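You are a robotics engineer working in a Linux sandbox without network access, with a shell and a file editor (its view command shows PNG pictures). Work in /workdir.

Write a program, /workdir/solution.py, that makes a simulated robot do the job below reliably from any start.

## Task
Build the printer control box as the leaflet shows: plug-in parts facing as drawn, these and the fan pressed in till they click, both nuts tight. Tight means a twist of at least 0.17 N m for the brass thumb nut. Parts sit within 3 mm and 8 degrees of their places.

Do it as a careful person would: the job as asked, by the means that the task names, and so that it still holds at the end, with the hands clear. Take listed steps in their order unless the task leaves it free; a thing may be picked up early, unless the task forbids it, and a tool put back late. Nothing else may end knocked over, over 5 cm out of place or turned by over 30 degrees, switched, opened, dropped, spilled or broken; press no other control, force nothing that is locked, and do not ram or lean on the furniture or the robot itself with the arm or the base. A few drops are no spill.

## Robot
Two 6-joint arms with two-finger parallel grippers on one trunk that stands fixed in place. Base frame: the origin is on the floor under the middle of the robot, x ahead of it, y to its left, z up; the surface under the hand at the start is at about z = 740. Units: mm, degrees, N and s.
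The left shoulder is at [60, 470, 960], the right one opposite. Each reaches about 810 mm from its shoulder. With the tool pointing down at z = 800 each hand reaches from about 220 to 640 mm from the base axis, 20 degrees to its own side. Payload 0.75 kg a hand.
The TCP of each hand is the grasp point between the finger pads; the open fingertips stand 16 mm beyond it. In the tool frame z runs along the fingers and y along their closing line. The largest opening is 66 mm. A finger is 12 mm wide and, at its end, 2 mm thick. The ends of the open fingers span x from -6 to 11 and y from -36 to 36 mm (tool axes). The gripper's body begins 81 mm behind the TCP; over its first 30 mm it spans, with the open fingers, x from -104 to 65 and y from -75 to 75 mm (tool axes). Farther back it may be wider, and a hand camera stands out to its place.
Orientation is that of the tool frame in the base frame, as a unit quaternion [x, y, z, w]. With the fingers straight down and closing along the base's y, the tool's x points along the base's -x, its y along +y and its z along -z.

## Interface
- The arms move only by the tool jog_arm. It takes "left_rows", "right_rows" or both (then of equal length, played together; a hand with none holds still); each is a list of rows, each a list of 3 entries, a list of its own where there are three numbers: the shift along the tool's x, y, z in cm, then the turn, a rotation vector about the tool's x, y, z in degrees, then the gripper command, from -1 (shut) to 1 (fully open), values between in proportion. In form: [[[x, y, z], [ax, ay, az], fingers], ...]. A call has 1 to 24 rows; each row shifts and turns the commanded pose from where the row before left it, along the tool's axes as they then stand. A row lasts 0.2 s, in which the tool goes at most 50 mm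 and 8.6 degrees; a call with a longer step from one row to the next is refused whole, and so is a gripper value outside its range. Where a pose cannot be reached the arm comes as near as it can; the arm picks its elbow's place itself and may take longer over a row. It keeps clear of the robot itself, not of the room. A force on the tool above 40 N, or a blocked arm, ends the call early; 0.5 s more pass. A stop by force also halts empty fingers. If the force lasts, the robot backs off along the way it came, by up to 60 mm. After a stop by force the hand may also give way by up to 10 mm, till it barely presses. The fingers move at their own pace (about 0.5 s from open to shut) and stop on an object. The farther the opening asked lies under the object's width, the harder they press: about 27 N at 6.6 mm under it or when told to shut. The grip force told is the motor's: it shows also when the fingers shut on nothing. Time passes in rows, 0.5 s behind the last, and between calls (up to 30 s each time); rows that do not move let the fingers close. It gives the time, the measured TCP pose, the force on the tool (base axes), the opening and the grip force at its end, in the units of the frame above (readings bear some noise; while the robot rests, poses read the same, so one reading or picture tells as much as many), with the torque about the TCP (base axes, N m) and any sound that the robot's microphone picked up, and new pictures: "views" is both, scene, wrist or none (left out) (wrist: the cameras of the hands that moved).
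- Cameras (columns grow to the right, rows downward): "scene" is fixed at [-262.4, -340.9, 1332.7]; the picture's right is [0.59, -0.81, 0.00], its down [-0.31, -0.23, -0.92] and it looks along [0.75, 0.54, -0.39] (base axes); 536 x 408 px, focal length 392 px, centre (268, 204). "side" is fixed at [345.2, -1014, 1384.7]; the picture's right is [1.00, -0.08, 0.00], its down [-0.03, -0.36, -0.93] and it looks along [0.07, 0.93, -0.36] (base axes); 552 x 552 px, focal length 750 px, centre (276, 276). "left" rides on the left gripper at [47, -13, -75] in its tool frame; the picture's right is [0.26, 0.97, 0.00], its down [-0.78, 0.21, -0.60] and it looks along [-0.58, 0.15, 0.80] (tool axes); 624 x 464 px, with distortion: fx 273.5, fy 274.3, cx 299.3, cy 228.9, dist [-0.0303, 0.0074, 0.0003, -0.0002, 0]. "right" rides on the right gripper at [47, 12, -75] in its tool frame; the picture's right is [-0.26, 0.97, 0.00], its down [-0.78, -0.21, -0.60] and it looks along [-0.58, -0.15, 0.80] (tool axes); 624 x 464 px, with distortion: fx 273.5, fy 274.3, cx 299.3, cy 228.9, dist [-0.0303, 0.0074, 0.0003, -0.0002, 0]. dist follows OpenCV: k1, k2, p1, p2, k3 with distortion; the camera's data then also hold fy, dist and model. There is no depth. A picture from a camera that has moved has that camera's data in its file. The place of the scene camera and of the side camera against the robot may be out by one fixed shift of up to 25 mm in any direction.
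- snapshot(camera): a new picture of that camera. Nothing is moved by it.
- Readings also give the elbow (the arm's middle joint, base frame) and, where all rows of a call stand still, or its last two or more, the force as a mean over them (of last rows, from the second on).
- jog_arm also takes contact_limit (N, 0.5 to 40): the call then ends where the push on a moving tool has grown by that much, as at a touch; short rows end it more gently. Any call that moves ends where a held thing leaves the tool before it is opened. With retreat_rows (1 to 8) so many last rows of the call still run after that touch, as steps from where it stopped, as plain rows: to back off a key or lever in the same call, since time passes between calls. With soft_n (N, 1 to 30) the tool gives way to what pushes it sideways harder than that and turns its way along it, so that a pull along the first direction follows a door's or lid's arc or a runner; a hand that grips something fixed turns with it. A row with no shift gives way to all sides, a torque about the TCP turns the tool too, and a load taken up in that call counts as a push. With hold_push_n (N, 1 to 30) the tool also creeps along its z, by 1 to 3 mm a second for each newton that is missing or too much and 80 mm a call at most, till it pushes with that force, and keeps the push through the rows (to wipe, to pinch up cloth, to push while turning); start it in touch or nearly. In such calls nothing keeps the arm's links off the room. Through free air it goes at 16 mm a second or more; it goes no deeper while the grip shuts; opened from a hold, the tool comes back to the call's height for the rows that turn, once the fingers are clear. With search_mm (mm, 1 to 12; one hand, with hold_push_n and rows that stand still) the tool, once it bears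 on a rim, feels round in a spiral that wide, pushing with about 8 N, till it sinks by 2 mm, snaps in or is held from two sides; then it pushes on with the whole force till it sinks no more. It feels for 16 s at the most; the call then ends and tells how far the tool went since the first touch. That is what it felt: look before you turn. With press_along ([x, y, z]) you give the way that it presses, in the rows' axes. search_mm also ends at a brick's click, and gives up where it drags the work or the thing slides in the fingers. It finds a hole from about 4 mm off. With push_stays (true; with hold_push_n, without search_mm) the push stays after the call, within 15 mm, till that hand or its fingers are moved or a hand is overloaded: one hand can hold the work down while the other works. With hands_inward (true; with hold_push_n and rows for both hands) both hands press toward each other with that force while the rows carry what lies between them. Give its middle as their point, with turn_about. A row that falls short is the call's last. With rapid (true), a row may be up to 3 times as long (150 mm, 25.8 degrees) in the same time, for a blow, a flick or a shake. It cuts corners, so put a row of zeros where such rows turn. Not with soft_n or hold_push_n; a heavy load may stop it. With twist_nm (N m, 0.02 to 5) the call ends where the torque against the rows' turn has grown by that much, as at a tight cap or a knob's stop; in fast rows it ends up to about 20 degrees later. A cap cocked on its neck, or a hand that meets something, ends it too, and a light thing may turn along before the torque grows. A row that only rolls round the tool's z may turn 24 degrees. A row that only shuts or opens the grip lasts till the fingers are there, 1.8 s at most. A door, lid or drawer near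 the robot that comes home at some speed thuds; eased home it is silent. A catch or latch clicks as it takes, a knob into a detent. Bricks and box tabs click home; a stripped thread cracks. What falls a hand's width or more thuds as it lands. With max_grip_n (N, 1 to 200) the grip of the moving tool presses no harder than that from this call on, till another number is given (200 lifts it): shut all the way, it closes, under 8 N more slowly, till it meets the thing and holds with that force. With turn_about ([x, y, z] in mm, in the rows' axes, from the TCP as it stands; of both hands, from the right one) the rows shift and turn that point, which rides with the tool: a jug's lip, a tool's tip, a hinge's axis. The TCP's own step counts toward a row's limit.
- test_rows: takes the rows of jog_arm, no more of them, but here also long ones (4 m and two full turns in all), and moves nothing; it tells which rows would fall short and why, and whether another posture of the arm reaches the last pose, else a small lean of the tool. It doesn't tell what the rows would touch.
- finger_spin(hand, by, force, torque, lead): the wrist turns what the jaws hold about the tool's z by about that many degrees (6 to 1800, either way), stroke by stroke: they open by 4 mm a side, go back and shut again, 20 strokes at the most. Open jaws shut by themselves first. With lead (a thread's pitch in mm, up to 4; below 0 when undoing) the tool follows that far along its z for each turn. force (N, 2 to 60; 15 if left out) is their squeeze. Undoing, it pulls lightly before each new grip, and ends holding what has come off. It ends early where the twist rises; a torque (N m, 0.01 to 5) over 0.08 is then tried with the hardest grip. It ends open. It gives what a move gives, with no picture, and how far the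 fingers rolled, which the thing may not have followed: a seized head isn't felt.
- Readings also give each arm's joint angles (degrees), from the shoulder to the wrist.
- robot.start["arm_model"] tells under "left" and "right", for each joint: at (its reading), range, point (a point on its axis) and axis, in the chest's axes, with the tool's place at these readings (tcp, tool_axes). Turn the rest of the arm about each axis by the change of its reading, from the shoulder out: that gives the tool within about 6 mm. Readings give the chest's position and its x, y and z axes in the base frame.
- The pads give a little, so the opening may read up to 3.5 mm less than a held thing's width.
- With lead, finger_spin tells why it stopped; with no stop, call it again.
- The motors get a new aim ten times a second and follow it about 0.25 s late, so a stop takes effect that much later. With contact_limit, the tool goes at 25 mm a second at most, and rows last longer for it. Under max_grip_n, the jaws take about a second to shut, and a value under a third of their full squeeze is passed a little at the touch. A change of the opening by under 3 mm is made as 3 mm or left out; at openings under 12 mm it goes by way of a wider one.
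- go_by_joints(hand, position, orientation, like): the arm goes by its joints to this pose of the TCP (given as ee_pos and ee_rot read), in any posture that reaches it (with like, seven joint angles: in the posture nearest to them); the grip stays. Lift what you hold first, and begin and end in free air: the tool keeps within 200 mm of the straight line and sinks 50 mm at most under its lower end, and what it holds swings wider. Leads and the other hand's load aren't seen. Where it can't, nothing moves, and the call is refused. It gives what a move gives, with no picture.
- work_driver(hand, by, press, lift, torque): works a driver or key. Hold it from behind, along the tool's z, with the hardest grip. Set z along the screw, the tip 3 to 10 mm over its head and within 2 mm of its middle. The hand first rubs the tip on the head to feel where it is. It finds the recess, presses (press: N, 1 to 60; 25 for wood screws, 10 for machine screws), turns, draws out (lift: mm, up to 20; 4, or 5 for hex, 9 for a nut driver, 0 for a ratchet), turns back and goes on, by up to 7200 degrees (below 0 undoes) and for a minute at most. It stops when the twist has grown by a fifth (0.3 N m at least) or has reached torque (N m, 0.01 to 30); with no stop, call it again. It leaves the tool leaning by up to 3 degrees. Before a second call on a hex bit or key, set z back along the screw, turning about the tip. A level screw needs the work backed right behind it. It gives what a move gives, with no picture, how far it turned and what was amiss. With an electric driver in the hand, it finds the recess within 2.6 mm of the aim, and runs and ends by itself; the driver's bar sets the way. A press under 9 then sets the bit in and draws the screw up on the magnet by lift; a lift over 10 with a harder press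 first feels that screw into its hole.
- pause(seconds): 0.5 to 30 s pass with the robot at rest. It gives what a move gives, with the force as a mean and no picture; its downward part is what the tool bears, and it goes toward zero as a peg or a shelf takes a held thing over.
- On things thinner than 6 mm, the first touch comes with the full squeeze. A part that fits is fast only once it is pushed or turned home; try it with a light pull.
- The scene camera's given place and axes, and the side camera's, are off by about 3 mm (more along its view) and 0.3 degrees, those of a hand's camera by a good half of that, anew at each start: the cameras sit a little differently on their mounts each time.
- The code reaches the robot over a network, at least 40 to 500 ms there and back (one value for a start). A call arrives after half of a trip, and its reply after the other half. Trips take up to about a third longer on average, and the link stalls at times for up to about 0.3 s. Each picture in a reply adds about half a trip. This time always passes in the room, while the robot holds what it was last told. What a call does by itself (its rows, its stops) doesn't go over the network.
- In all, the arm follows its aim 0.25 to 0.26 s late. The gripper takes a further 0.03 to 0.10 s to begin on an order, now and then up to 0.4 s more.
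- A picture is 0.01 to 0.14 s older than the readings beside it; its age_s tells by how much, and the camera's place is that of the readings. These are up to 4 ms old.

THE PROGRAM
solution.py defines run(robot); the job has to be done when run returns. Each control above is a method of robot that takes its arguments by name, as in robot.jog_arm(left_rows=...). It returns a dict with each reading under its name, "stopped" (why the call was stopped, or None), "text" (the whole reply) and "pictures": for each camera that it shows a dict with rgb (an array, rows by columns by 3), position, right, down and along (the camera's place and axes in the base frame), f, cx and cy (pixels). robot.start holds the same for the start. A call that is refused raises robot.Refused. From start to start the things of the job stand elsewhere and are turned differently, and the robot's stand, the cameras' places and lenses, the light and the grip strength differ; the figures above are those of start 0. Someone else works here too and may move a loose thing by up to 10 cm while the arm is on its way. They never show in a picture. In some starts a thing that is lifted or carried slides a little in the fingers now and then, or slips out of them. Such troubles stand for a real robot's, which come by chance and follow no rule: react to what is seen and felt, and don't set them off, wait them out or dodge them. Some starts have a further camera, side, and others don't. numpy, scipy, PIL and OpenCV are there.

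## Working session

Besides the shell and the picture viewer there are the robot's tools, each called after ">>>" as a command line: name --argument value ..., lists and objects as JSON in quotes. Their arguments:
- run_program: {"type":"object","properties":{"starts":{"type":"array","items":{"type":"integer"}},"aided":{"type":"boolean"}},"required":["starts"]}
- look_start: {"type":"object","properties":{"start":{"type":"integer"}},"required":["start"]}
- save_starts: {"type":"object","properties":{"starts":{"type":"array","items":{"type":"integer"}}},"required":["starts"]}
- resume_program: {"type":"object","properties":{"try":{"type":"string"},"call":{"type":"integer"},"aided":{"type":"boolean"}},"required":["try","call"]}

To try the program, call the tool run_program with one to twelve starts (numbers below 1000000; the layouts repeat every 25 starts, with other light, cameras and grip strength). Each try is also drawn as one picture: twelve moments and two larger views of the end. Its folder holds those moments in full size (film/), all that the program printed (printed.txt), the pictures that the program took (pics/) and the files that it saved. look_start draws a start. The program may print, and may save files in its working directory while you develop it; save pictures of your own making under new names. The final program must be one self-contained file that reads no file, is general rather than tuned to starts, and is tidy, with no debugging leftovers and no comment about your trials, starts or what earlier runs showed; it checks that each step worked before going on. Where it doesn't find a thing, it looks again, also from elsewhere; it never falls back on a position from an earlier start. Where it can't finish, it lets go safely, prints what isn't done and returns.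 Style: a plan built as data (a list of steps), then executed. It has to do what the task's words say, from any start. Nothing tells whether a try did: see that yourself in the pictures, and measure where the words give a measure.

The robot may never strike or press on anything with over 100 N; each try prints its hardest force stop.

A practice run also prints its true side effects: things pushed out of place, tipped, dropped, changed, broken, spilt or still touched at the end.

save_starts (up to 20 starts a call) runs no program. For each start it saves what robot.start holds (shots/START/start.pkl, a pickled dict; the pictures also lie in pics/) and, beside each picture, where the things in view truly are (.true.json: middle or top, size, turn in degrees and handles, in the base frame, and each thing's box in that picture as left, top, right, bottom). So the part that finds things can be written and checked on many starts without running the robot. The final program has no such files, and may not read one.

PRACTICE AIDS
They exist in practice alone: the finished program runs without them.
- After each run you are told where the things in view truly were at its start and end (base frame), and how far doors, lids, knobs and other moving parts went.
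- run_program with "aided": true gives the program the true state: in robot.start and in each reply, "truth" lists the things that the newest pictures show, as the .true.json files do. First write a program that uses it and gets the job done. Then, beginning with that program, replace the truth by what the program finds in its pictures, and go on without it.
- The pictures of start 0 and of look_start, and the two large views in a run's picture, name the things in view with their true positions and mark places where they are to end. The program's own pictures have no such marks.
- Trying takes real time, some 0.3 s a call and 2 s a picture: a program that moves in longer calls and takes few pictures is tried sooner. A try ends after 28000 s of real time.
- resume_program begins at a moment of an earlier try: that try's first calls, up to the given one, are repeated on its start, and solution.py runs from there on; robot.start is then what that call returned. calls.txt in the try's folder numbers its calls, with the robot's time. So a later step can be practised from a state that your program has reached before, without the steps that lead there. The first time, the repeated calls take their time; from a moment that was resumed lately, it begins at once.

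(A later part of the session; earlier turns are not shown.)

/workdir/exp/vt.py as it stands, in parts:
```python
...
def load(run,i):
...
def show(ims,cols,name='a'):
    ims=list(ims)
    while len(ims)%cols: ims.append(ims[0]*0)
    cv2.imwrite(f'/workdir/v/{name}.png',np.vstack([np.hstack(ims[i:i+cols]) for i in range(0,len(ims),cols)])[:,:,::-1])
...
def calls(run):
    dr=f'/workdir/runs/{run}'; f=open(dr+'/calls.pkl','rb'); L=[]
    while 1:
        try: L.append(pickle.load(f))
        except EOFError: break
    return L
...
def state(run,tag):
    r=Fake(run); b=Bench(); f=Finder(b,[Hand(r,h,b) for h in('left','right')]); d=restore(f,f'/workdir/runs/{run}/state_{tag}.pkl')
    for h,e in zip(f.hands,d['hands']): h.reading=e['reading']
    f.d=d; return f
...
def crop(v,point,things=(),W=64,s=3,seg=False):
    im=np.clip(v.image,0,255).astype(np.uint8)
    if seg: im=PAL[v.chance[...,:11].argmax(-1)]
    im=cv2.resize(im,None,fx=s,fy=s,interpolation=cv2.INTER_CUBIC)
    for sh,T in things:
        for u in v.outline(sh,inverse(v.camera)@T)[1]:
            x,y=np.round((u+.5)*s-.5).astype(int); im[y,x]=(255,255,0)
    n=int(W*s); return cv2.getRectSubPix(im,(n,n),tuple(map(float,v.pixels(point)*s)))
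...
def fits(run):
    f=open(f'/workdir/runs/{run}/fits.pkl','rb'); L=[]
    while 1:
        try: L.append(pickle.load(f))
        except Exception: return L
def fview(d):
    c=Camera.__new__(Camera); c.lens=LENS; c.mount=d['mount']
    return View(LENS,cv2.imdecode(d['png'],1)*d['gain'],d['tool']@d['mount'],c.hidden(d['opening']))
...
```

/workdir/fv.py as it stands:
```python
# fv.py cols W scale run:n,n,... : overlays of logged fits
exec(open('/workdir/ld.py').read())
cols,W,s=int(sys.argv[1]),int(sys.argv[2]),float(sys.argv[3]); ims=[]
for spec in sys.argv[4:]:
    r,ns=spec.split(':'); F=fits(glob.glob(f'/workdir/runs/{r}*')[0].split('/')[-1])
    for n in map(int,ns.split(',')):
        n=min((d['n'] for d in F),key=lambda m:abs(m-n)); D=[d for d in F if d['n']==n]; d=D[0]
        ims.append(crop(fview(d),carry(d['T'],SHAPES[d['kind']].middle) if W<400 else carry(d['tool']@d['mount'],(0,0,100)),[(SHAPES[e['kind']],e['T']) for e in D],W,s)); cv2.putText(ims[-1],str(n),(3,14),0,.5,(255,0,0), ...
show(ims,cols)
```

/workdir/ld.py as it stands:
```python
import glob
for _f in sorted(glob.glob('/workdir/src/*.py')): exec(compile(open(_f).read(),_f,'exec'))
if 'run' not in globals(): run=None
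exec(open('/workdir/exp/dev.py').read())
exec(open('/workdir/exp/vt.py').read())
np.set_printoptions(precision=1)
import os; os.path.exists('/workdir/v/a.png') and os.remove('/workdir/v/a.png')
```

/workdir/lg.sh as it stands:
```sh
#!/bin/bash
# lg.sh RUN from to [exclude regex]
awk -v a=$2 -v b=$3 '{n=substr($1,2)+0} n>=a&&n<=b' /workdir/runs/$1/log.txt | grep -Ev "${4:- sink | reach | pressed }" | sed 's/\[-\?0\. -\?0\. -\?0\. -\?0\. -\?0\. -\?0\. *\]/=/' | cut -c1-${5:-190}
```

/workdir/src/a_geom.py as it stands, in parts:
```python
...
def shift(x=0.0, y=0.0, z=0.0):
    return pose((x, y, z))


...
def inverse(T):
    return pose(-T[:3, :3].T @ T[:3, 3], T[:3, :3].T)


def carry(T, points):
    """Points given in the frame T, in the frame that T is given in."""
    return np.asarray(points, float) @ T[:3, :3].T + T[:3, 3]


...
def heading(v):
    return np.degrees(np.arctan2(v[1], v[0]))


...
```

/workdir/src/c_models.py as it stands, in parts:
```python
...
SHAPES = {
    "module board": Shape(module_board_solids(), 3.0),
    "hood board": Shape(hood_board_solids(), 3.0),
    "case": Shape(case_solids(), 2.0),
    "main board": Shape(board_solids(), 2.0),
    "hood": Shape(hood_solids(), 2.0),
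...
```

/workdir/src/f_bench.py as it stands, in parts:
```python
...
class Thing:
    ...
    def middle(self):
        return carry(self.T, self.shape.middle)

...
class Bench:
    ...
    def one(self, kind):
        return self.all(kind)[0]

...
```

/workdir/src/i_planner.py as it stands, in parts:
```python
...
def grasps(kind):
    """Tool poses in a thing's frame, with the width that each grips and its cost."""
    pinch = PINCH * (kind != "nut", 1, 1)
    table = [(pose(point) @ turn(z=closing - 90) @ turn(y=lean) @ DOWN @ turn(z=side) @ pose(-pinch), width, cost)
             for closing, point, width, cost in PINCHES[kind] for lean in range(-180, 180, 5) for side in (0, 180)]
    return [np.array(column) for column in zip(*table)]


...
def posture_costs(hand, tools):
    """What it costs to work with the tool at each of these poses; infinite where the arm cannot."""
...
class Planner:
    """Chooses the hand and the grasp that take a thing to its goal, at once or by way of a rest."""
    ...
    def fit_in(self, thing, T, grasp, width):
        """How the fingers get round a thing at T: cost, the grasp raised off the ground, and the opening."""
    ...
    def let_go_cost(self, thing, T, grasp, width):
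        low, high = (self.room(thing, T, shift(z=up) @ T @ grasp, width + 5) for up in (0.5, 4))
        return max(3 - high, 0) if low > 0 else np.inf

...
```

View /workdir/v/a.png

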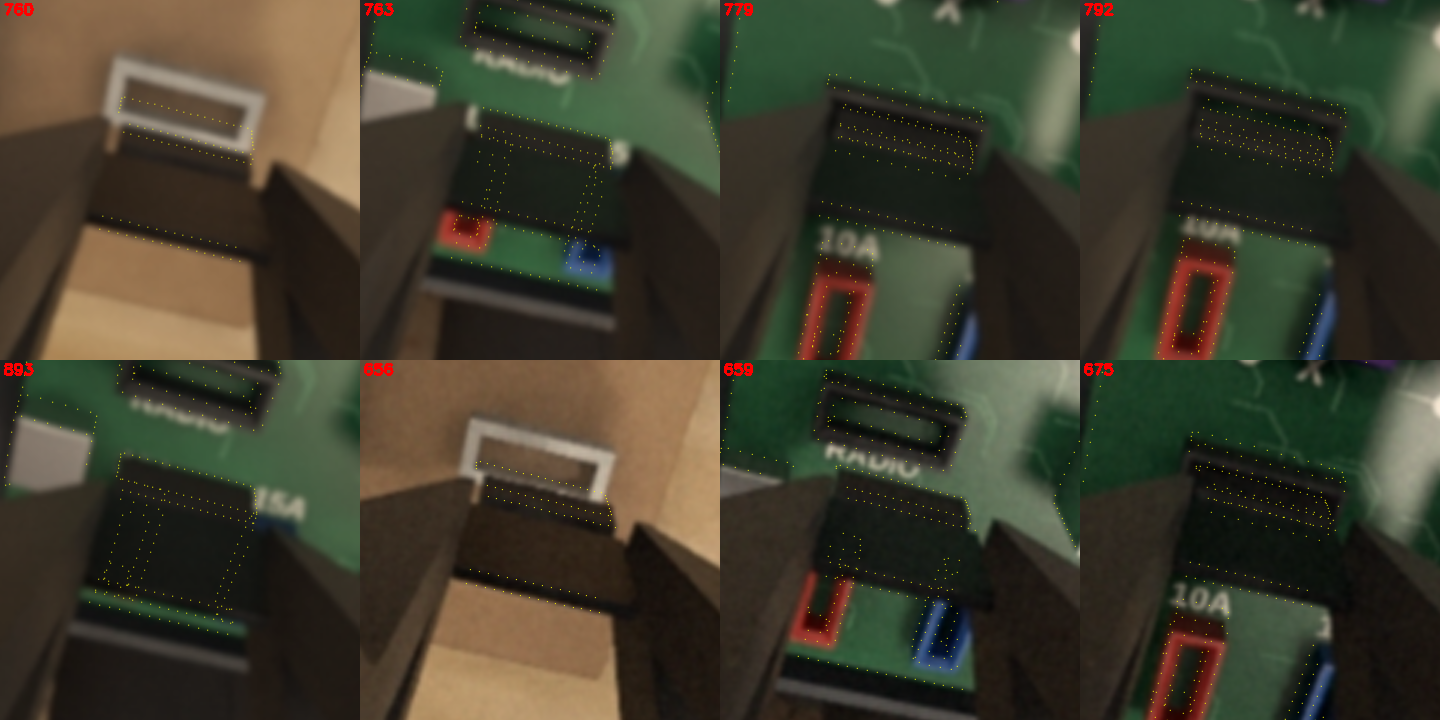

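```bash
cd /workdir; export OMP_NUM_THREADS=1 OPENBLAS_NUM_THREADS=1; ./lg.sh 020_start3 735 776 ' sink | reach ' 150; ./lg.sh 020_start6 635 672 ' sink | reach ' 150; ./lg.sh 020_start1 715 756 ' sink | reach ' 150;  python3 fv.py 3 100 5 020_start3:746,751,760 020_start1:730,738,742
```

```text
#735 pressed 22 [5.1 0.4 -3. -0.5 -0.6 0.7] [8.1, -7.9, 28.4] False
#736 pressed 26 [5.2 0. -3.2 -0.6 -0.7 0.5] [9.8, -10.5, 33.5] False
#737 !! STOPPED stopped in row 3 (left hand): the force on the tool passed its limit at 40 N (the readings are from after the stop); the commanded pos
#737 !! ['stopped in row 3 (left hand): the force on the tool passed its limit at 40 N (the readings are from after the stop); the commanded pose is n
#745 box main board 0.66 0.89 [0.2 0.2 -0. -0.1 -0. 0.2]
#745 confirm driver 0.71 0.92 [-0.7 -0.1 -1.5 -4.4 -0. -1.5] true [0. -0. 1.9] yaw-1 tilt0 case[401, 62]-90
#745 == STEP 7 plug the radio into socket RADIO
#745 way radio 8 0.04 [('left', 21, 8, 0, [396, 106, 753], 0)] 2
#749 see radio 0.64 0.88 [1. 1.6 -1.3 1.2 3.5 1.7]
#753 see radio 0.60 0.89 [-0.3 0.1 1.2 -0.1 0.5 -0.3]
#755 grip 21.00 20.00
#760 in hand 0.54 0.81 0.51 0.82 [1.7 -0.3 0.6 0.5 3.5 0.3] 20.00
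#763 in hand 0.37 0.75 0.46 0.91 [-2.7 0.5 -2.2 -1.1 -8. -0.6] 20.00
#763 box main board 0.63 0.87 [-0.2 0.6 0.4 0.3 0.1 -0.2]
#767 in hand 0.25 0.99 0.28 0.99 = 20.00
#767 box main board 0.66 0.86 [0.1 0. -0. -0. 0. -0. ]
#775 entered radio [0. 0.] -1.40 left [0.8 -0.1 6.6] true [0.6 0. 5.4] yaw1 tilt1 case[401, 62]-90
#638 box main board 0.71 0.87 [1.2 -0.2 0.1 -0.1 -0.1 0.1]
#638 confirm driver 0.69 0.92 [-0.5 -0.4 -0.9 -4.2 1.5 1.4] true [0. 0. 0.9] yaw0 tilt0 case[395, 113]-90
#638 == STEP 7 plug the radio into socket RADIO
#638 way radio 0 0.00 [('left', 21, 0, 0, [393, 158, 753], 0)] 2
#642 see radio 0.61 0.89 [1.7 1.9 0.6 2.8 -2.8 -1.3]
#646 see radio 0.56 0.92 [0.1 0.3 0.6 0.4 -0.2 0.1]
#651 grip 21.00 20.10
#656 in hand 0.51 0.76 0.56 0.76 [-0.6 -0.9 0.4 1.7 -0.7 0.8] 20.10
#659 in hand 0.19 0.89 0.42 0.95 [-0.6 0.4 -0.7 -1. -3. 0. ] 19.80
#659 box main board 0.55 0.86 [1.1 0.3 1.1 0.3 -0.2 -0.2]
#662 in hand 0.51 0.99 0.57 0.95 = 19.80
#662 box main board 0.55 0.84 [-0.6 -0.3 -0.1 -0.1 0. 0. ]
#671 entered radio [0. 0.] -0.22 left [1.3 0.6 6.1] true [0.6 0. 4.4] yaw1 tilt1 case[395, 112]-90
#720 front radio [5.7 -8.2] 2
#720 TROUBLE no hand could get a grip on the radio
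#724 way radio 23 0.21 [('left', 21, 18, 4, [351, 100, 753], 0)] 2
#728 see radio 0.68 0.92 [-1.1 1.7 0.6 2.2 -3.9 -0.4]
#732 see radio 0.86 0.95 [-0.9 0.1 -0.4 -0.8 3.6 0.4]
#736 grip 21.00 19.80
#740 in hand 0.77 0.96 0.75 0.96 [-0.3 0.3 -0.1 -0.6 -1.2 -0.1] 19.80
#743 in hand 0.47 0.96 0.48 0.95 = 19.80
#743 box main board 0.56 0.86 [0.2 1.6 0.2 0.3 0.2 -0.3]
#747 in hand 0.48 0.98 0.53 0.98 = 19.80
#747 box main board 0.59 0.87 [0.1 -0. -0. -0. -0. -0.1]
#755 entered radio [0. 0.] 2.62 left [0.3 -0.6 3.3] true [0.4 0. 4.4] yaw0 tilt1 case[351, 61]-89
#756 !! ['heard: snap']
#756 pressed 6 [0.1 0.2 0.5 -0.1 -0.1 0.1] [-0.1, -0.1, 8.4] True
```

View /workdir/v/a.png

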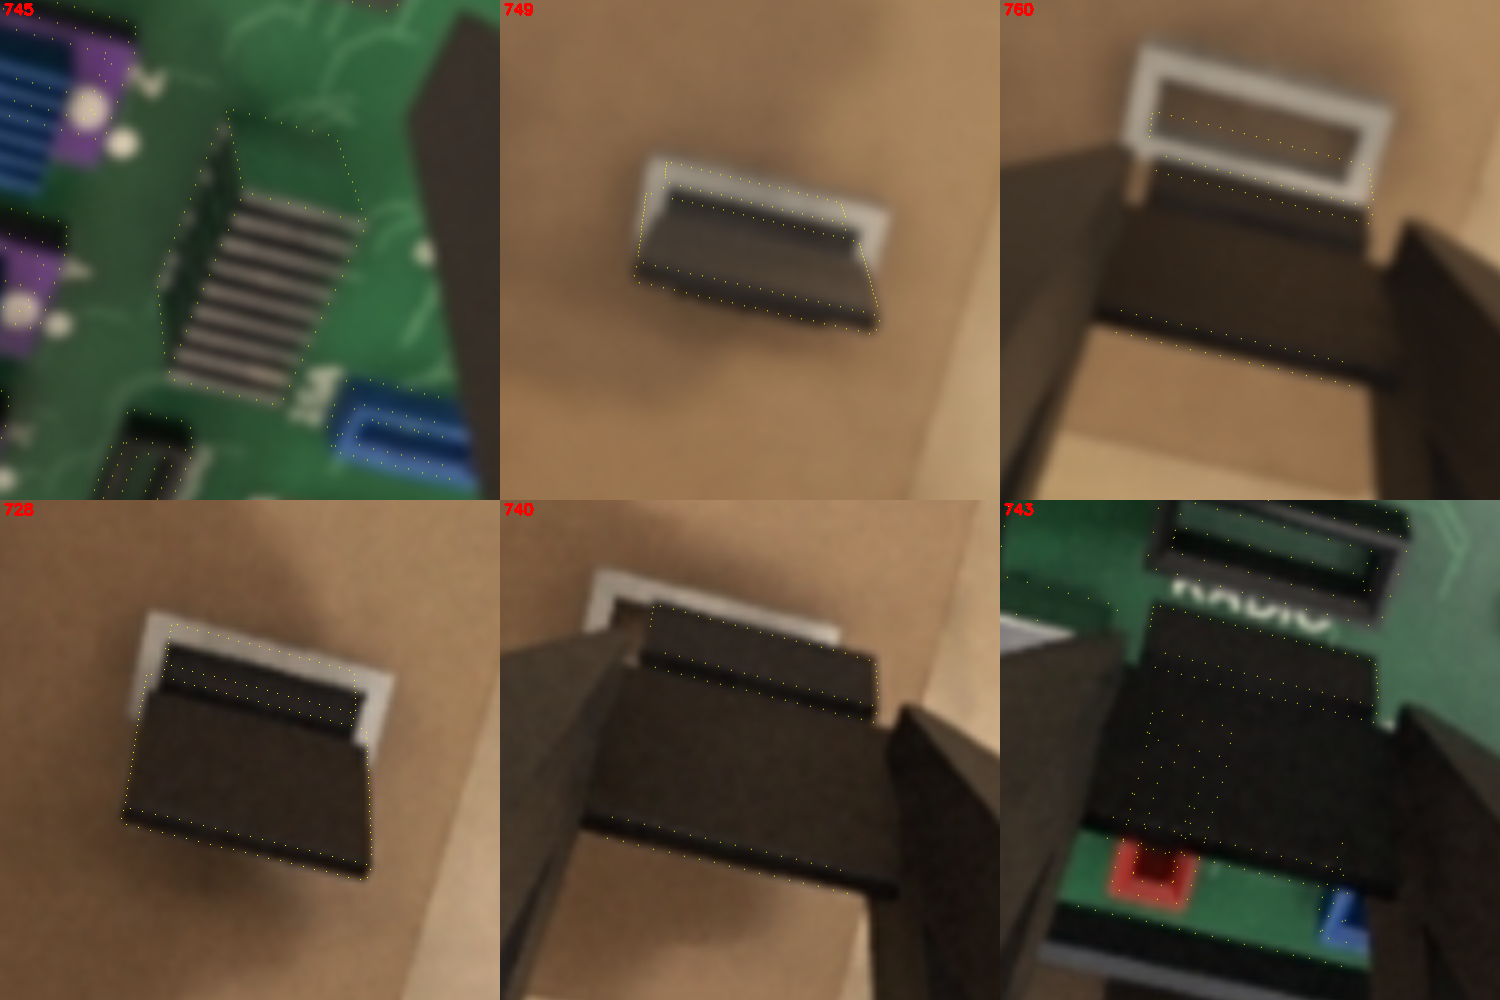

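```bash
cd /workdir; export OMP_NUM_THREADS=1 OPENBLAS_NUM_THREADS=1; cat > exp/m16.py <<'E'
exec(open('/workdir/ld.py').read())
ims=[]
for r,n in (('020_start1',890),('020_start6',855),('020_start6',278),('020_start3',2074),('020_start1',1255),('020_start6',977)):
    F=[d for d in fits(r) if d['tag']=='hand']; k=[d['n'] for d in F].index(n); a,b=F[k-1],F[k]
    g=inverse(a['tool'])@a['T']
    for d in (a,b):
        T=d['tool']@g; ims.append(crop(fview(d),carry(T,SHAPES[d['kind']].middle),[(SHAPES[d['kind']],T)],90,4)); cv2.putText(ims[-1],str(d['n']),(3,14),0,.5,(255,0,0),2)
show(ims,4)
E
python3 exp/m16.py
```

```text
(no output)
```

View /workdir/v/a.png

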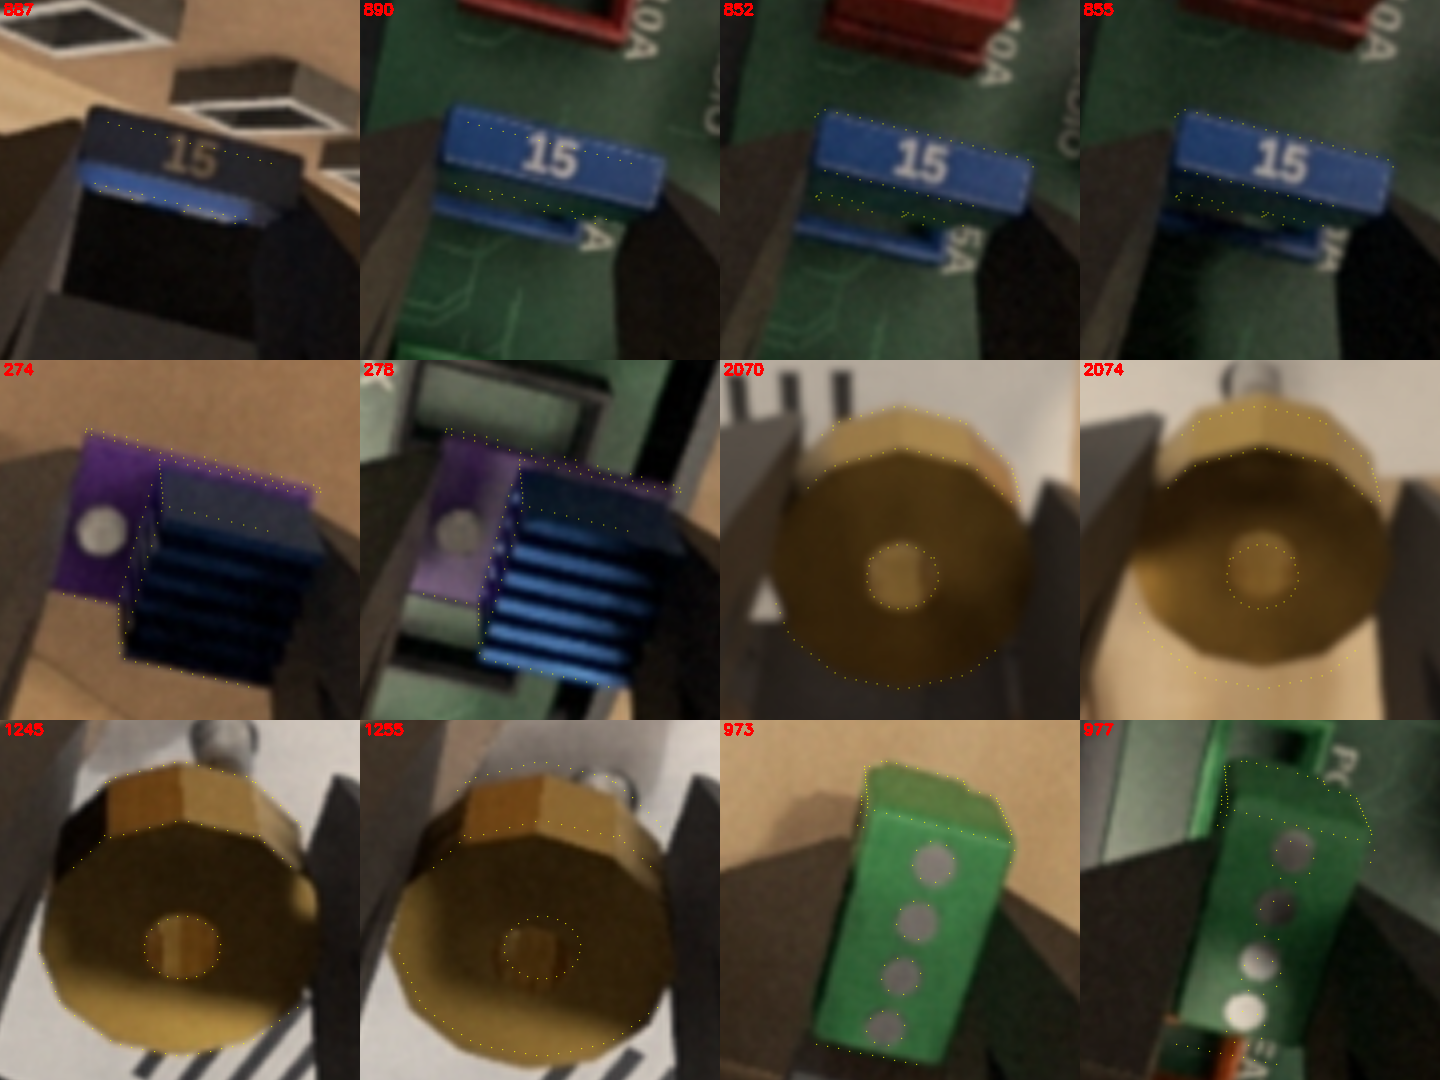

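```bash
cd /workdir; awk '{n=substr($1,2)+0} n>=676&&n<=738' runs/020_start3/log.txt | grep -v " reach " | sed 's/stopped in row.*heard/..heard/; s/ case.*//' | cut -c1-120
```

```text
#676 in hand 0.51 0.93 0.65 0.94 [-0. 0. -0. 0. -0. 0.] 19.80
#676 box main board 0.64 0.93 [-0.1 -0. -0.2 0. -0. -0. ]
#681 sink 6.00 [0.5 -1.4 7.9] 2.90
#682 sink 4.50 [-0.1 -0.7 4.9] 2.60
#683 sink 3.00 [-0.1 -0.7 4.8] 4.80
#684 sink 1.50 [-0. -0.8 4.8] 10.40
#685 sink 0.00 [0.2 -0.8 4.5] 14.90
#687 entered driver [0. 0.] 1.45 left [0.2 -0.9 4.6] true [0. -1. 5.9] yaw0 tilt1
#691 in hand 0.46 0.93 0.63 0.93 [1. -0.2 -1.2 0.2 3.8 -0.1] 19.80
#691 box main board 0.63 0.93 [-0.1 0.1 -0.1 0. -0. 0. ]
#697 sink 6.00 [-0.7 0.7 4.3] 2.00
#698 sink 4.50 [0.4 -0.1 4.3] 0.80
#699 sink 3.00 [0.5 -0.2 4. ] 1.70
#700 sink 1.50 [0.4 -0.2 1.9] 8.50
#701 sink 0.00 [0.4 -0.1 2.1] 5.30
#703 entered driver [1. 0.] 3.92 left [0.6 -1.3 2.1] true [0. -1. 1.9] yaw0 tilt5
#704 pressed 6 [1. -0.3 1.1 -0.3 -0.2 0.1] [7.2, -10.5, 15.0] False
#705 pressed 10 [1. -0.1 0.8 -0.4 -0.2 0.2] [-0.8, 1.0, 14.1] False
#706 pressed 14 [1. -0.1 0.7 -0.3 -0.1 0.2] [-1.1, 3.1, 19.4] False
#707 pressed 18 [1. -0.1 0.5 -0.5 -0.3 0.2] [2.7, -1.8, 25.9] False
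#708 pressed 22 [0.8 -0.2 0.7 -0.4 -0.2 0.2] [-0.9, 0.9, 27.8] False
#709 pressed 26 [0.6 -0.1 0.6 -0.5 -0. 0.4] [-7.9, 9.6, 29.1] False
#717 box main board 0.64 0.89 [-0.1 0.1 0.1 0.1 0.1 -0.1]
#717 confirm driver 0.77 0.94 [-0.7 -0.2 -1.1 -5. 0.3 0.4] true [0. -0. 1.9] yaw1 tilt0
#720 box main board 0.65 0.89 [-0. -0.2 0.2 -0.1 -0. 0. ]
#724 sink 6.00 [-0. 0.1 6. ] 1.40
#725 sink 4.50 [0. -1.1 5.6] 2.40
#726 sink 3.00 [0.7 0.3 3.1] 3.00
#727 sink 1.50 [-0.5 0.5 1.6] 1.80
#728 sink 0.00 [0.6 -1.1 1.3] 3.90
#729 sink -1.50 [0.9 -0.8 0.6] 6.10
#730 sink -3.00 [1.1 -0.4 0.4] 5.50
#731 pressed 6 [3.4 0.3 -1.2 -0.5 -0.4 0.2] [8.1, -6.8, 9.8] False
#732 pressed 10 [3.8 0.6 -1.9 -0.6 -0.4 0.4] [-1.5, 4.2, 11.7] False
#733 pressed 14 [4.1 0.7 -2.2 -0.5 -0.5 0.4] [1.3, 1.5, 15.9] False
#734 pressed 18 [4.7 0.9 -2.8 -0.4 -0.5 0.6] [-2.5, 6.1, 18.8] False
#735 pressed 22 [5.1 0.4 -3. -0.5 -0.6 0.7] [8.1, -7.9, 28.4] False
#736 pressed 26 [5.2 0. -3.2 -0.6 -0.7 0.5] [9.8, -10.5, 33.5] False
#737 !! STOPPED stopped in row 3 (left hand): the force on the tool passed its limit at 40 N (the readings are from afte
#737 !! ['stopped in row 3 (left hand): the force on the tool passed its limit at 40 N (the readings are from after the 
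```

```bash
cd /workdir; export OMP_NUM_THREADS=1 OPENBLAS_NUM_THREADS=1; python3 - <<'E'
exec(open('/workdir/ld.py').read())
C=calls('020_start3')
for n in range(684,745):
    name,k,r,_=C[n]
    if 'heard' in r['text'] or 'snap' in r['text']: print(n,name,r['text'][-200:])
for n in range(685,703):
    name,k,r,_=C[n]
    print(n,name,r.get('left_ee_pos'),r.get('left_wrist_force'),[(t['name'][:5],t['centre'],t['tilt']) for t in r.get('truth') or [] if t['name']=='main board' or t['name']=='motor driver' and t['centre'][1]<30])
print(C[702][2]['text'][:300])
E
grep -B3 -h "heard" runs/020_start[136]/log.txt | grep -v reach | cut -c1-70 | grep -A1 -B1 heard | grep -v '^--' | head -5; grep -h -A1 heard runs/020_start[136]/log.txt | grep -E "sink|pressed" | cut -c1-90
```

```text
685 go_by_joints [431.4, 16.9, 783.2] [4.6, -4.6, 14.9] [('main ', [402.0, 62.0, 763.0], 0), ('motor', [434.0, 19.0, 770.0], 1)]
686 pause [431.4, 16.9, 783.2] [3.4, -3.9, 14.2] [('main ', [402.0, 62.0, 763.0], 0), ('motor', [434.0, 19.0, 770.0], 1)]
687 snapshot None None [('main ', [402.0, 62.0, 763.0], 0), ('motor', [434.0, 19.0, 770.0], 1)]
688 go_by_joints [431.1, 17.3, 788.0] [-0.4, 0.6, -4.7] [('main ', [402.0, 62.0, 763.0], 0), ('motor', [433.0, 20.0, 774.0], 1)]
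689 go_by_joints [430.9, 17.3, 790.3] [-0.7, 1.2, -4.0] [('main ', [402.0, 62.0, 763.0], 0), ('motor', [434.0, 19.0, 777.0], 1)]
690 pause [431.3, 16.9, 791.3] [-0.4, -0.7, -4.5] [('main ', [402.0, 62.0, 763.0], 0), ('motor', [434.0, 19.0, 778.0], 1)]
691 snapshot None None [('main ', [402.0, 62.0, 763.0], 0), ('motor', [434.0, 19.0, 778.0], 1)]
692 go_by_joints [431.6, 16.7, 792.2] [0.5, -0.8, 0.2] [('main ', [402.0, 62.0, 763.0], 0), ('motor', [434.0, 19.0, 779.0], 1)]
693 go_by_joints [429.9, 17.0, 784.7] [-10.5, 13.2, 1.5] [('main ', [402.0, 62.0, 763.0], 0), ('motor', [432.0, 20.0, 771.0], 5)]
694 go_by_joints [430.9, 16.7, 784.0] [-10.8, 12.3, 1.6] [('main ', [402.0, 62.0, 763.0], 0), ('motor', [433.0, 20.0, 771.0], 5)]
695 go_by_joints [432.4, 15.0, 788.4] [10.5, -12.5, -2.6] [('main ', [402.0, 62.0, 763.0], 0), ('motor', [435.0, 18.0, 775.0], 5)]
696 go_by_joints [430.4, 16.5, 785.4] [-3.8, 4.6, 1.6] [('main ', [402.0, 62.0, 763.0], 0), ('motor', [433.0, 20.0, 772.0], 5)]
697 go_by_joints [430.3, 16.9, 781.7] [3.2, -4.9, 2.0] [('main ', [401.0, 63.0, 763.0], 0), ('motor', [433.0, 20.0, 768.0], 5)]
698 go_by_joints [431.4, 16.1, 781.7] [-11.3, 14.0, 0.8] [('main ', [402.0, 62.0, 763.0], 0), ('motor', [434.0, 19.0, 768.0], 5)]
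699 go_by_joints [431.5, 16.0, 781.4] [-4.8, 5.8, 1.7] [('main ', [402.0, 62.0, 763.0], 0), ('motor', [434.0, 19.0, 768.0], 5)]
700 go_by_joints [431.4, 16.0, 779.3] [1.1, 0.2, 8.5] [('main ', [402.0, 62.0, 763.0], 0), ('motor', [434.0, 19.0, 766.0], 5)]
701 go_by_joints [431.4, 16.1, 779.5] [-6.5, 7.9, 5.3] [('main ', [402.0, 62.0, 764.0], 2), ('motor', [434.0, 19.0, 766.0], 5)]
702 pause [431.5, 15.9, 779.5] [-5.5, 7.7, 5.5] [('main ', [402.0, 62.0, 764.0], 2), ('motor', [434.0, 19.0, 766.0], 5)]
time: 1175.7
left_ee_pos: [431.5, 15.9, 779.5]
left_ee_rot: [0.709, -0.705, 0.017, -0.014]
left_wrist_force: [-5.5, 7.7, 5.5]
left_mean force: [-5.86, 7.84, 4.96]
left_ft_torque: [0.0, 0.13, 0.0]
left_opening: 19.8
left_finger_force: 32.6
left_joint angles: [51.3, 60.5, 0.0, 44.3, -1.9, 73.4, 142.1]
#326 pressed 22 [0.5 0.6 -1.1 -0.3 0. 0.2] [3.3, -2.1, 30.7] False
#328 !! ['heard: snap']
#411 pressed 10 [0.7 0.1 1.3 -0. -0.1 -0.1] [1.4, -2.7, 16.9] False
#412 !! ['heard: snap']
#487 pressed 14 [0.9 -0.1 0.8 -0.2 -0.3 -0.1] [2.2, -0.5, 19.0] False
#412 pressed 14 [0.8 0.4 0.3 0. -0.1 -0.1] [-1.6, 3.3, 19.1] True
#488 pressed 18 [0.8 0.3 -0.2 -0.1 -0.2 -0.1] [2.6, -2.1, 24.1] True
#640 pressed 22 [5.6 0.5 -3.5 -0.7 -0.9 0.3] [8.4, -9.4, 26.0] True
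#756 pressed 6 [0.1 0.2 0.5 -0.1 -0.1 0.1] [-0.1, -0.1, 8.4] True
#1049 pressed 18 [-0.4 0.3 -0.7 0.5 -0.1 -0. ] [2.3, 5.2, 17.9] True
#1127 pressed 10 [-0.4 0.1 -1.1 0. -0.1 0.1] [0.8, 1.7, 14.7] True
#1638 pressed 14 [0.1 0.1 0.3 0.3 0.1 -0. ] [5.8, 9.0, 21.9] True
#356 pressed 10 [0.7 0.3 -1.3 -0.3 -0.2 0.2] [-1.4, 3.4, 17.2] True
#458 pressed 10 [0.7 -1.3 -1.5 -0.7 -0.2 0.1] [7.0, -9.2, 19.2] True
#572 pressed 14 [0.2 -0.5 -1.3 -0.1 -0.3 -0. ] [-3.2, 4.0, 19.0] True
#1652 pressed 18 [0.2 0.6 -0.8 0.2 0. -0. ] [-5.7, -8.8, 20.0] True
#1938 pressed 22 [-0.3 -0.3 -2. 0.2 0.2 -0.1] [-0.6, -0.4, 29.8] True
#2486 pressed 14 [0. 0.7 0.5 0.3 -0. 0. ] [5.9, 7.1, 22.3] True
#298 pressed 18 [0.8 0.4 -0.9 0.1 -0.2 -0.3] [3.7, -2.5, 21.0] True
#371 pressed 10 [0.8 0.1 -0. -0.1 -0.1 -0.1] [-2.3, 1.4, 16.5] True
#482 pressed 18 [0.5 -0.4 -0.6 -0.1 -0.1 -0.1] [-3.5, 3.5, 21.6] True
#630 pressed 22 [4.4 -0.4 -3. -0.5 -1. 0.3] [5.8, -5.3, 26.3] True
#687 pressed 6 [0.9 0.4 1.9 -0.1 -0.2 0.2] [1.5, -0.7, 13.5] True
#785 pressed 30 [1.1 2.3 -1.6 0.2 -0.1 0. ] [2.9, 0.7, 31.2] True
#915 pressed 18 [-0.5 2. -0.4 0. 0.1 0.1] [3.0, -0.5, 23.1] True
#1010 sink 2.00 [2.3 -4.4 13.1] 20.30
```

```bash
cd /workdir; export OMP_NUM_THREADS=1 OPENBLAS_NUM_THREADS=1; grep -h REFUSED runs/020_start*/log.txt | cut -d' ' -f3- | sort | uniq -c | cut -c1-400; for s in 0 1 3 6; do grep REFUSED runs/020_start$s/log.txt | cut -d' ' -f1 | tr '\n' ' '; echo; done; python3 - <<'E'
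exec(open('/workdir/ld.py').read())
C=calls('020_start1')
for n in (820,894,900,905,930):
    name,k,r,_=C[n]; print(n,name,r.get('left_ee_pos'),r.get('left_joint angles'),r.get('left_elbow'),r.get('right_ee_pos'))
f=state('020_start0',1); b=f.bench; P=Planner(b,f.hands); c=b.one('case'); print(c.T[:3,3],b.front)
tools,w,cs=grasps('case')
for x in (c.T[0,3],380,360,340,320,296):
    T=shift(x-c.T[0,3])@c.T
    print(x,[ (round(float(posture_costs(h,T@tools).min()),2), round(float(P.fit_in(c,T,tools[posture_costs(h,T@tools).argmin()],3)[0]),1), P.let_go_cost(c,T,tools[posture_costs(h,T@tools).argmin()],3)) for h in f.hands])
for t in b.things: print(t.kind,t.middle.round(),round(heading(t.T[:3,0])),end='; ')
print([ (o.shape.corners.min(0),o.shape.corners.max(0)) for o in b.obstacles])
E
```

```text
     50 go_by_joints it found no way there; nothing moved

#891 #892 #893 #894 #898 #899 #900 #902 #904 #905 #906 #907 #908 #910 #911 #912 #914 #919 #920 #921 #923 #924 #925 #933 #934 #935 #936 #938 #945 #947 #948 #949 #952 #953 #954 #955 #956 #957 #958 #959 #960 #961 #962 #963 #964 #965 #966 #967 #968 #969 


820 snapshot None None None None
894 jog_arm [322.2, 69.8, 795.2] [64.6, 70.3, 0.0, 32.3, -21.3, 115.9, -31.1] [190.0, 197.0, 1005.2] [294.4, -443.5, 960.7]
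900 jog_arm [319.1, 77.3, 782.5] [65.1, 69.0, 0.0, 38.1, -22.1, 112.3, -31.9] [187.1, 196.9, 1012.1] [294.4, -443.5, 960.7]
905 jog_arm [324.6, 76.4, 794.5] [65.0, 70.5, 0.0, 33.6, -24.4, 116.2, -33.3] [187.8, 195.9, 1004.1] [294.4, -443.5, 960.7]
930 go_by_joints [323.3, 74.6, 787.4] [64.0, 70.3, 0.0, 33.9, -20.5, 114.7, -31.7] [192.0, 198.1, 1005.0] [294.4, -443.5, 960.7]
[455.7 163.1 740. ] 226.0
455.66074201407724 [(0.0, 0.0, 0), (inf, inf, inf)]
380 [(0.0, 0.0, 0), (1.74, 0.5, inf)]
360 [(0.0, 0.0, 0), (1.42, 0.5, inf)]
340 [(0.0, 0.0, 0), (1.15, 0.5, inf)]
320 [(0.0, 0.0, 0), (0.92, 0.2, inf)]
296 [(0.0, inf, inf), (0.66, inf, inf)]
main board [470. 410. 767.] -100; hood [ 473. -162.  769.] -109; case [456. 163. 769.] -90; module board [432. 417. 748.] -100; hood board [427. -82. 747.] -95; driver [373. 513. 756.] -113; driver [428. 514. 756.] -61; driver [429. 302. 756.] -2; blue fuse [319. 451. 743.] 124; driver [320. 510. 751.] -167; red fuse [390. 327. 751.] 1; fan [360. -81. 758.] 85; nut [ 356. -135.  755.] -6; nut [ 352. -181.  755.] 145; green plug [480.  28. 754.] 69; orange plug [449.   5. 754.] -16; radio [353. 327. 762.] -100; [(array([-200., -700.,    0.]), array([165., 700., 850.])), (array([ 664., -396.,  740.]), array([1036., -268., 1020.])), (array([668., -60., 740.]), array([1036.,  360., 1020.])), (array([664., 604., 740.]), array([ 940.,  696., 1020.]))]
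```

```bash
cd /workdir; export OMP_NUM_THREADS=1 OPENBLAS_NUM_THREADS=1; python3 - <<'E'
exec(open('/workdir/ld.py').read())
s=pickle.load(open('runs/020_start1/start.pkl','rb')); print(s['arm_model']['left']['range'])
import glob
for h in ('left','right'):
    Q=[]
    for r in glob.glob('runs/01[4-9]*')+glob.glob('runs/020*'):
        try: C=calls(r.split('/')[-1])
        except Exception: continue
        Q+=[r[h+'_joint angles'] for n,k,r,_ in C if n=='go_by_joints' and k['hand']==h]
    Q=np.array(Q); print(h,Q.min(0),Q.max(0), Q[Q[:,0].argmax()])
f=state('020_start0',1); b=f.bench; P=Planner(b,f.hands); c=b.one('case')
tools,w,cs=grasps('case'); T=shift(296-c.T[0,3])@c.T; h=f.hands[0]
pc=posture_costs(h,T@tools); pc0=posture_costs(h,c.T@tools)
print([(k,round(float(pc[k]),1),round(float(pc0[k]),1),float(P.let_go_cost(c,T,tools[k],3))) for k in np.argsort(pc)[:8]])
t=pickle.load(open('truth0.pkl','rb'))
print({k:[x['centre'][:2] for x in v if x['name']=='control case'] for k,v in t.items()})
E
```

```text
[[-175.0, 175.0], [-104.0, 70.0], [0.0, 0.0], [2.0, 178.0], [-175.0, 175.0], [-105.0, 126.0], [-175.0, 175.0]]
left [ -19.1  -18.7    0.    30.7 -109.1   24.5 -162.8] [ 65.1  70.7   0.  133.  114.6 122.3 165. ] [ 65.1  70.4   0.   33.6 -24.3 116.1 -33.7]
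right [   5.4   23.4    0.    38.3 -115.9   17.  -160.6] [ 73.1  59.4   0.  129.8  73.9 104.9 165.2] [ 73.1  47.3   0.   87.2 -65.5  50.  -60. ]
[(np.int64(72), 0.0, 0.0, inf), (np.int64(73), 0.0, 0.0, inf), (np.int64(74), 0.0, 0.0, inf), (np.int64(75), 0.0, 0.0, inf), (np.int64(71), 0.0, 0.0, inf), (np.int64(70), 0.0, 0.0, inf), (np.int64(76), 0.0, 0.0, inf), (np.int64(77), 0.0, 0.0, inf)]
{0: [[458.0, 160.0]], 1: [[508.0, 60.0]], 2: [[558.0, 60.0]], 3: [[558.0, 60.0]], 4: [[458.0, 110.0]], 5: [[558.0, 60.0]], 6: [[558.0, 110.0]], 7: [[508.0, 60.0]], 8: [[508.0, 60.0]], 9: [[508.0, 110.0]], 10: [[458.0, 60.0]], 11: [[558.0, 60.0]]}
```

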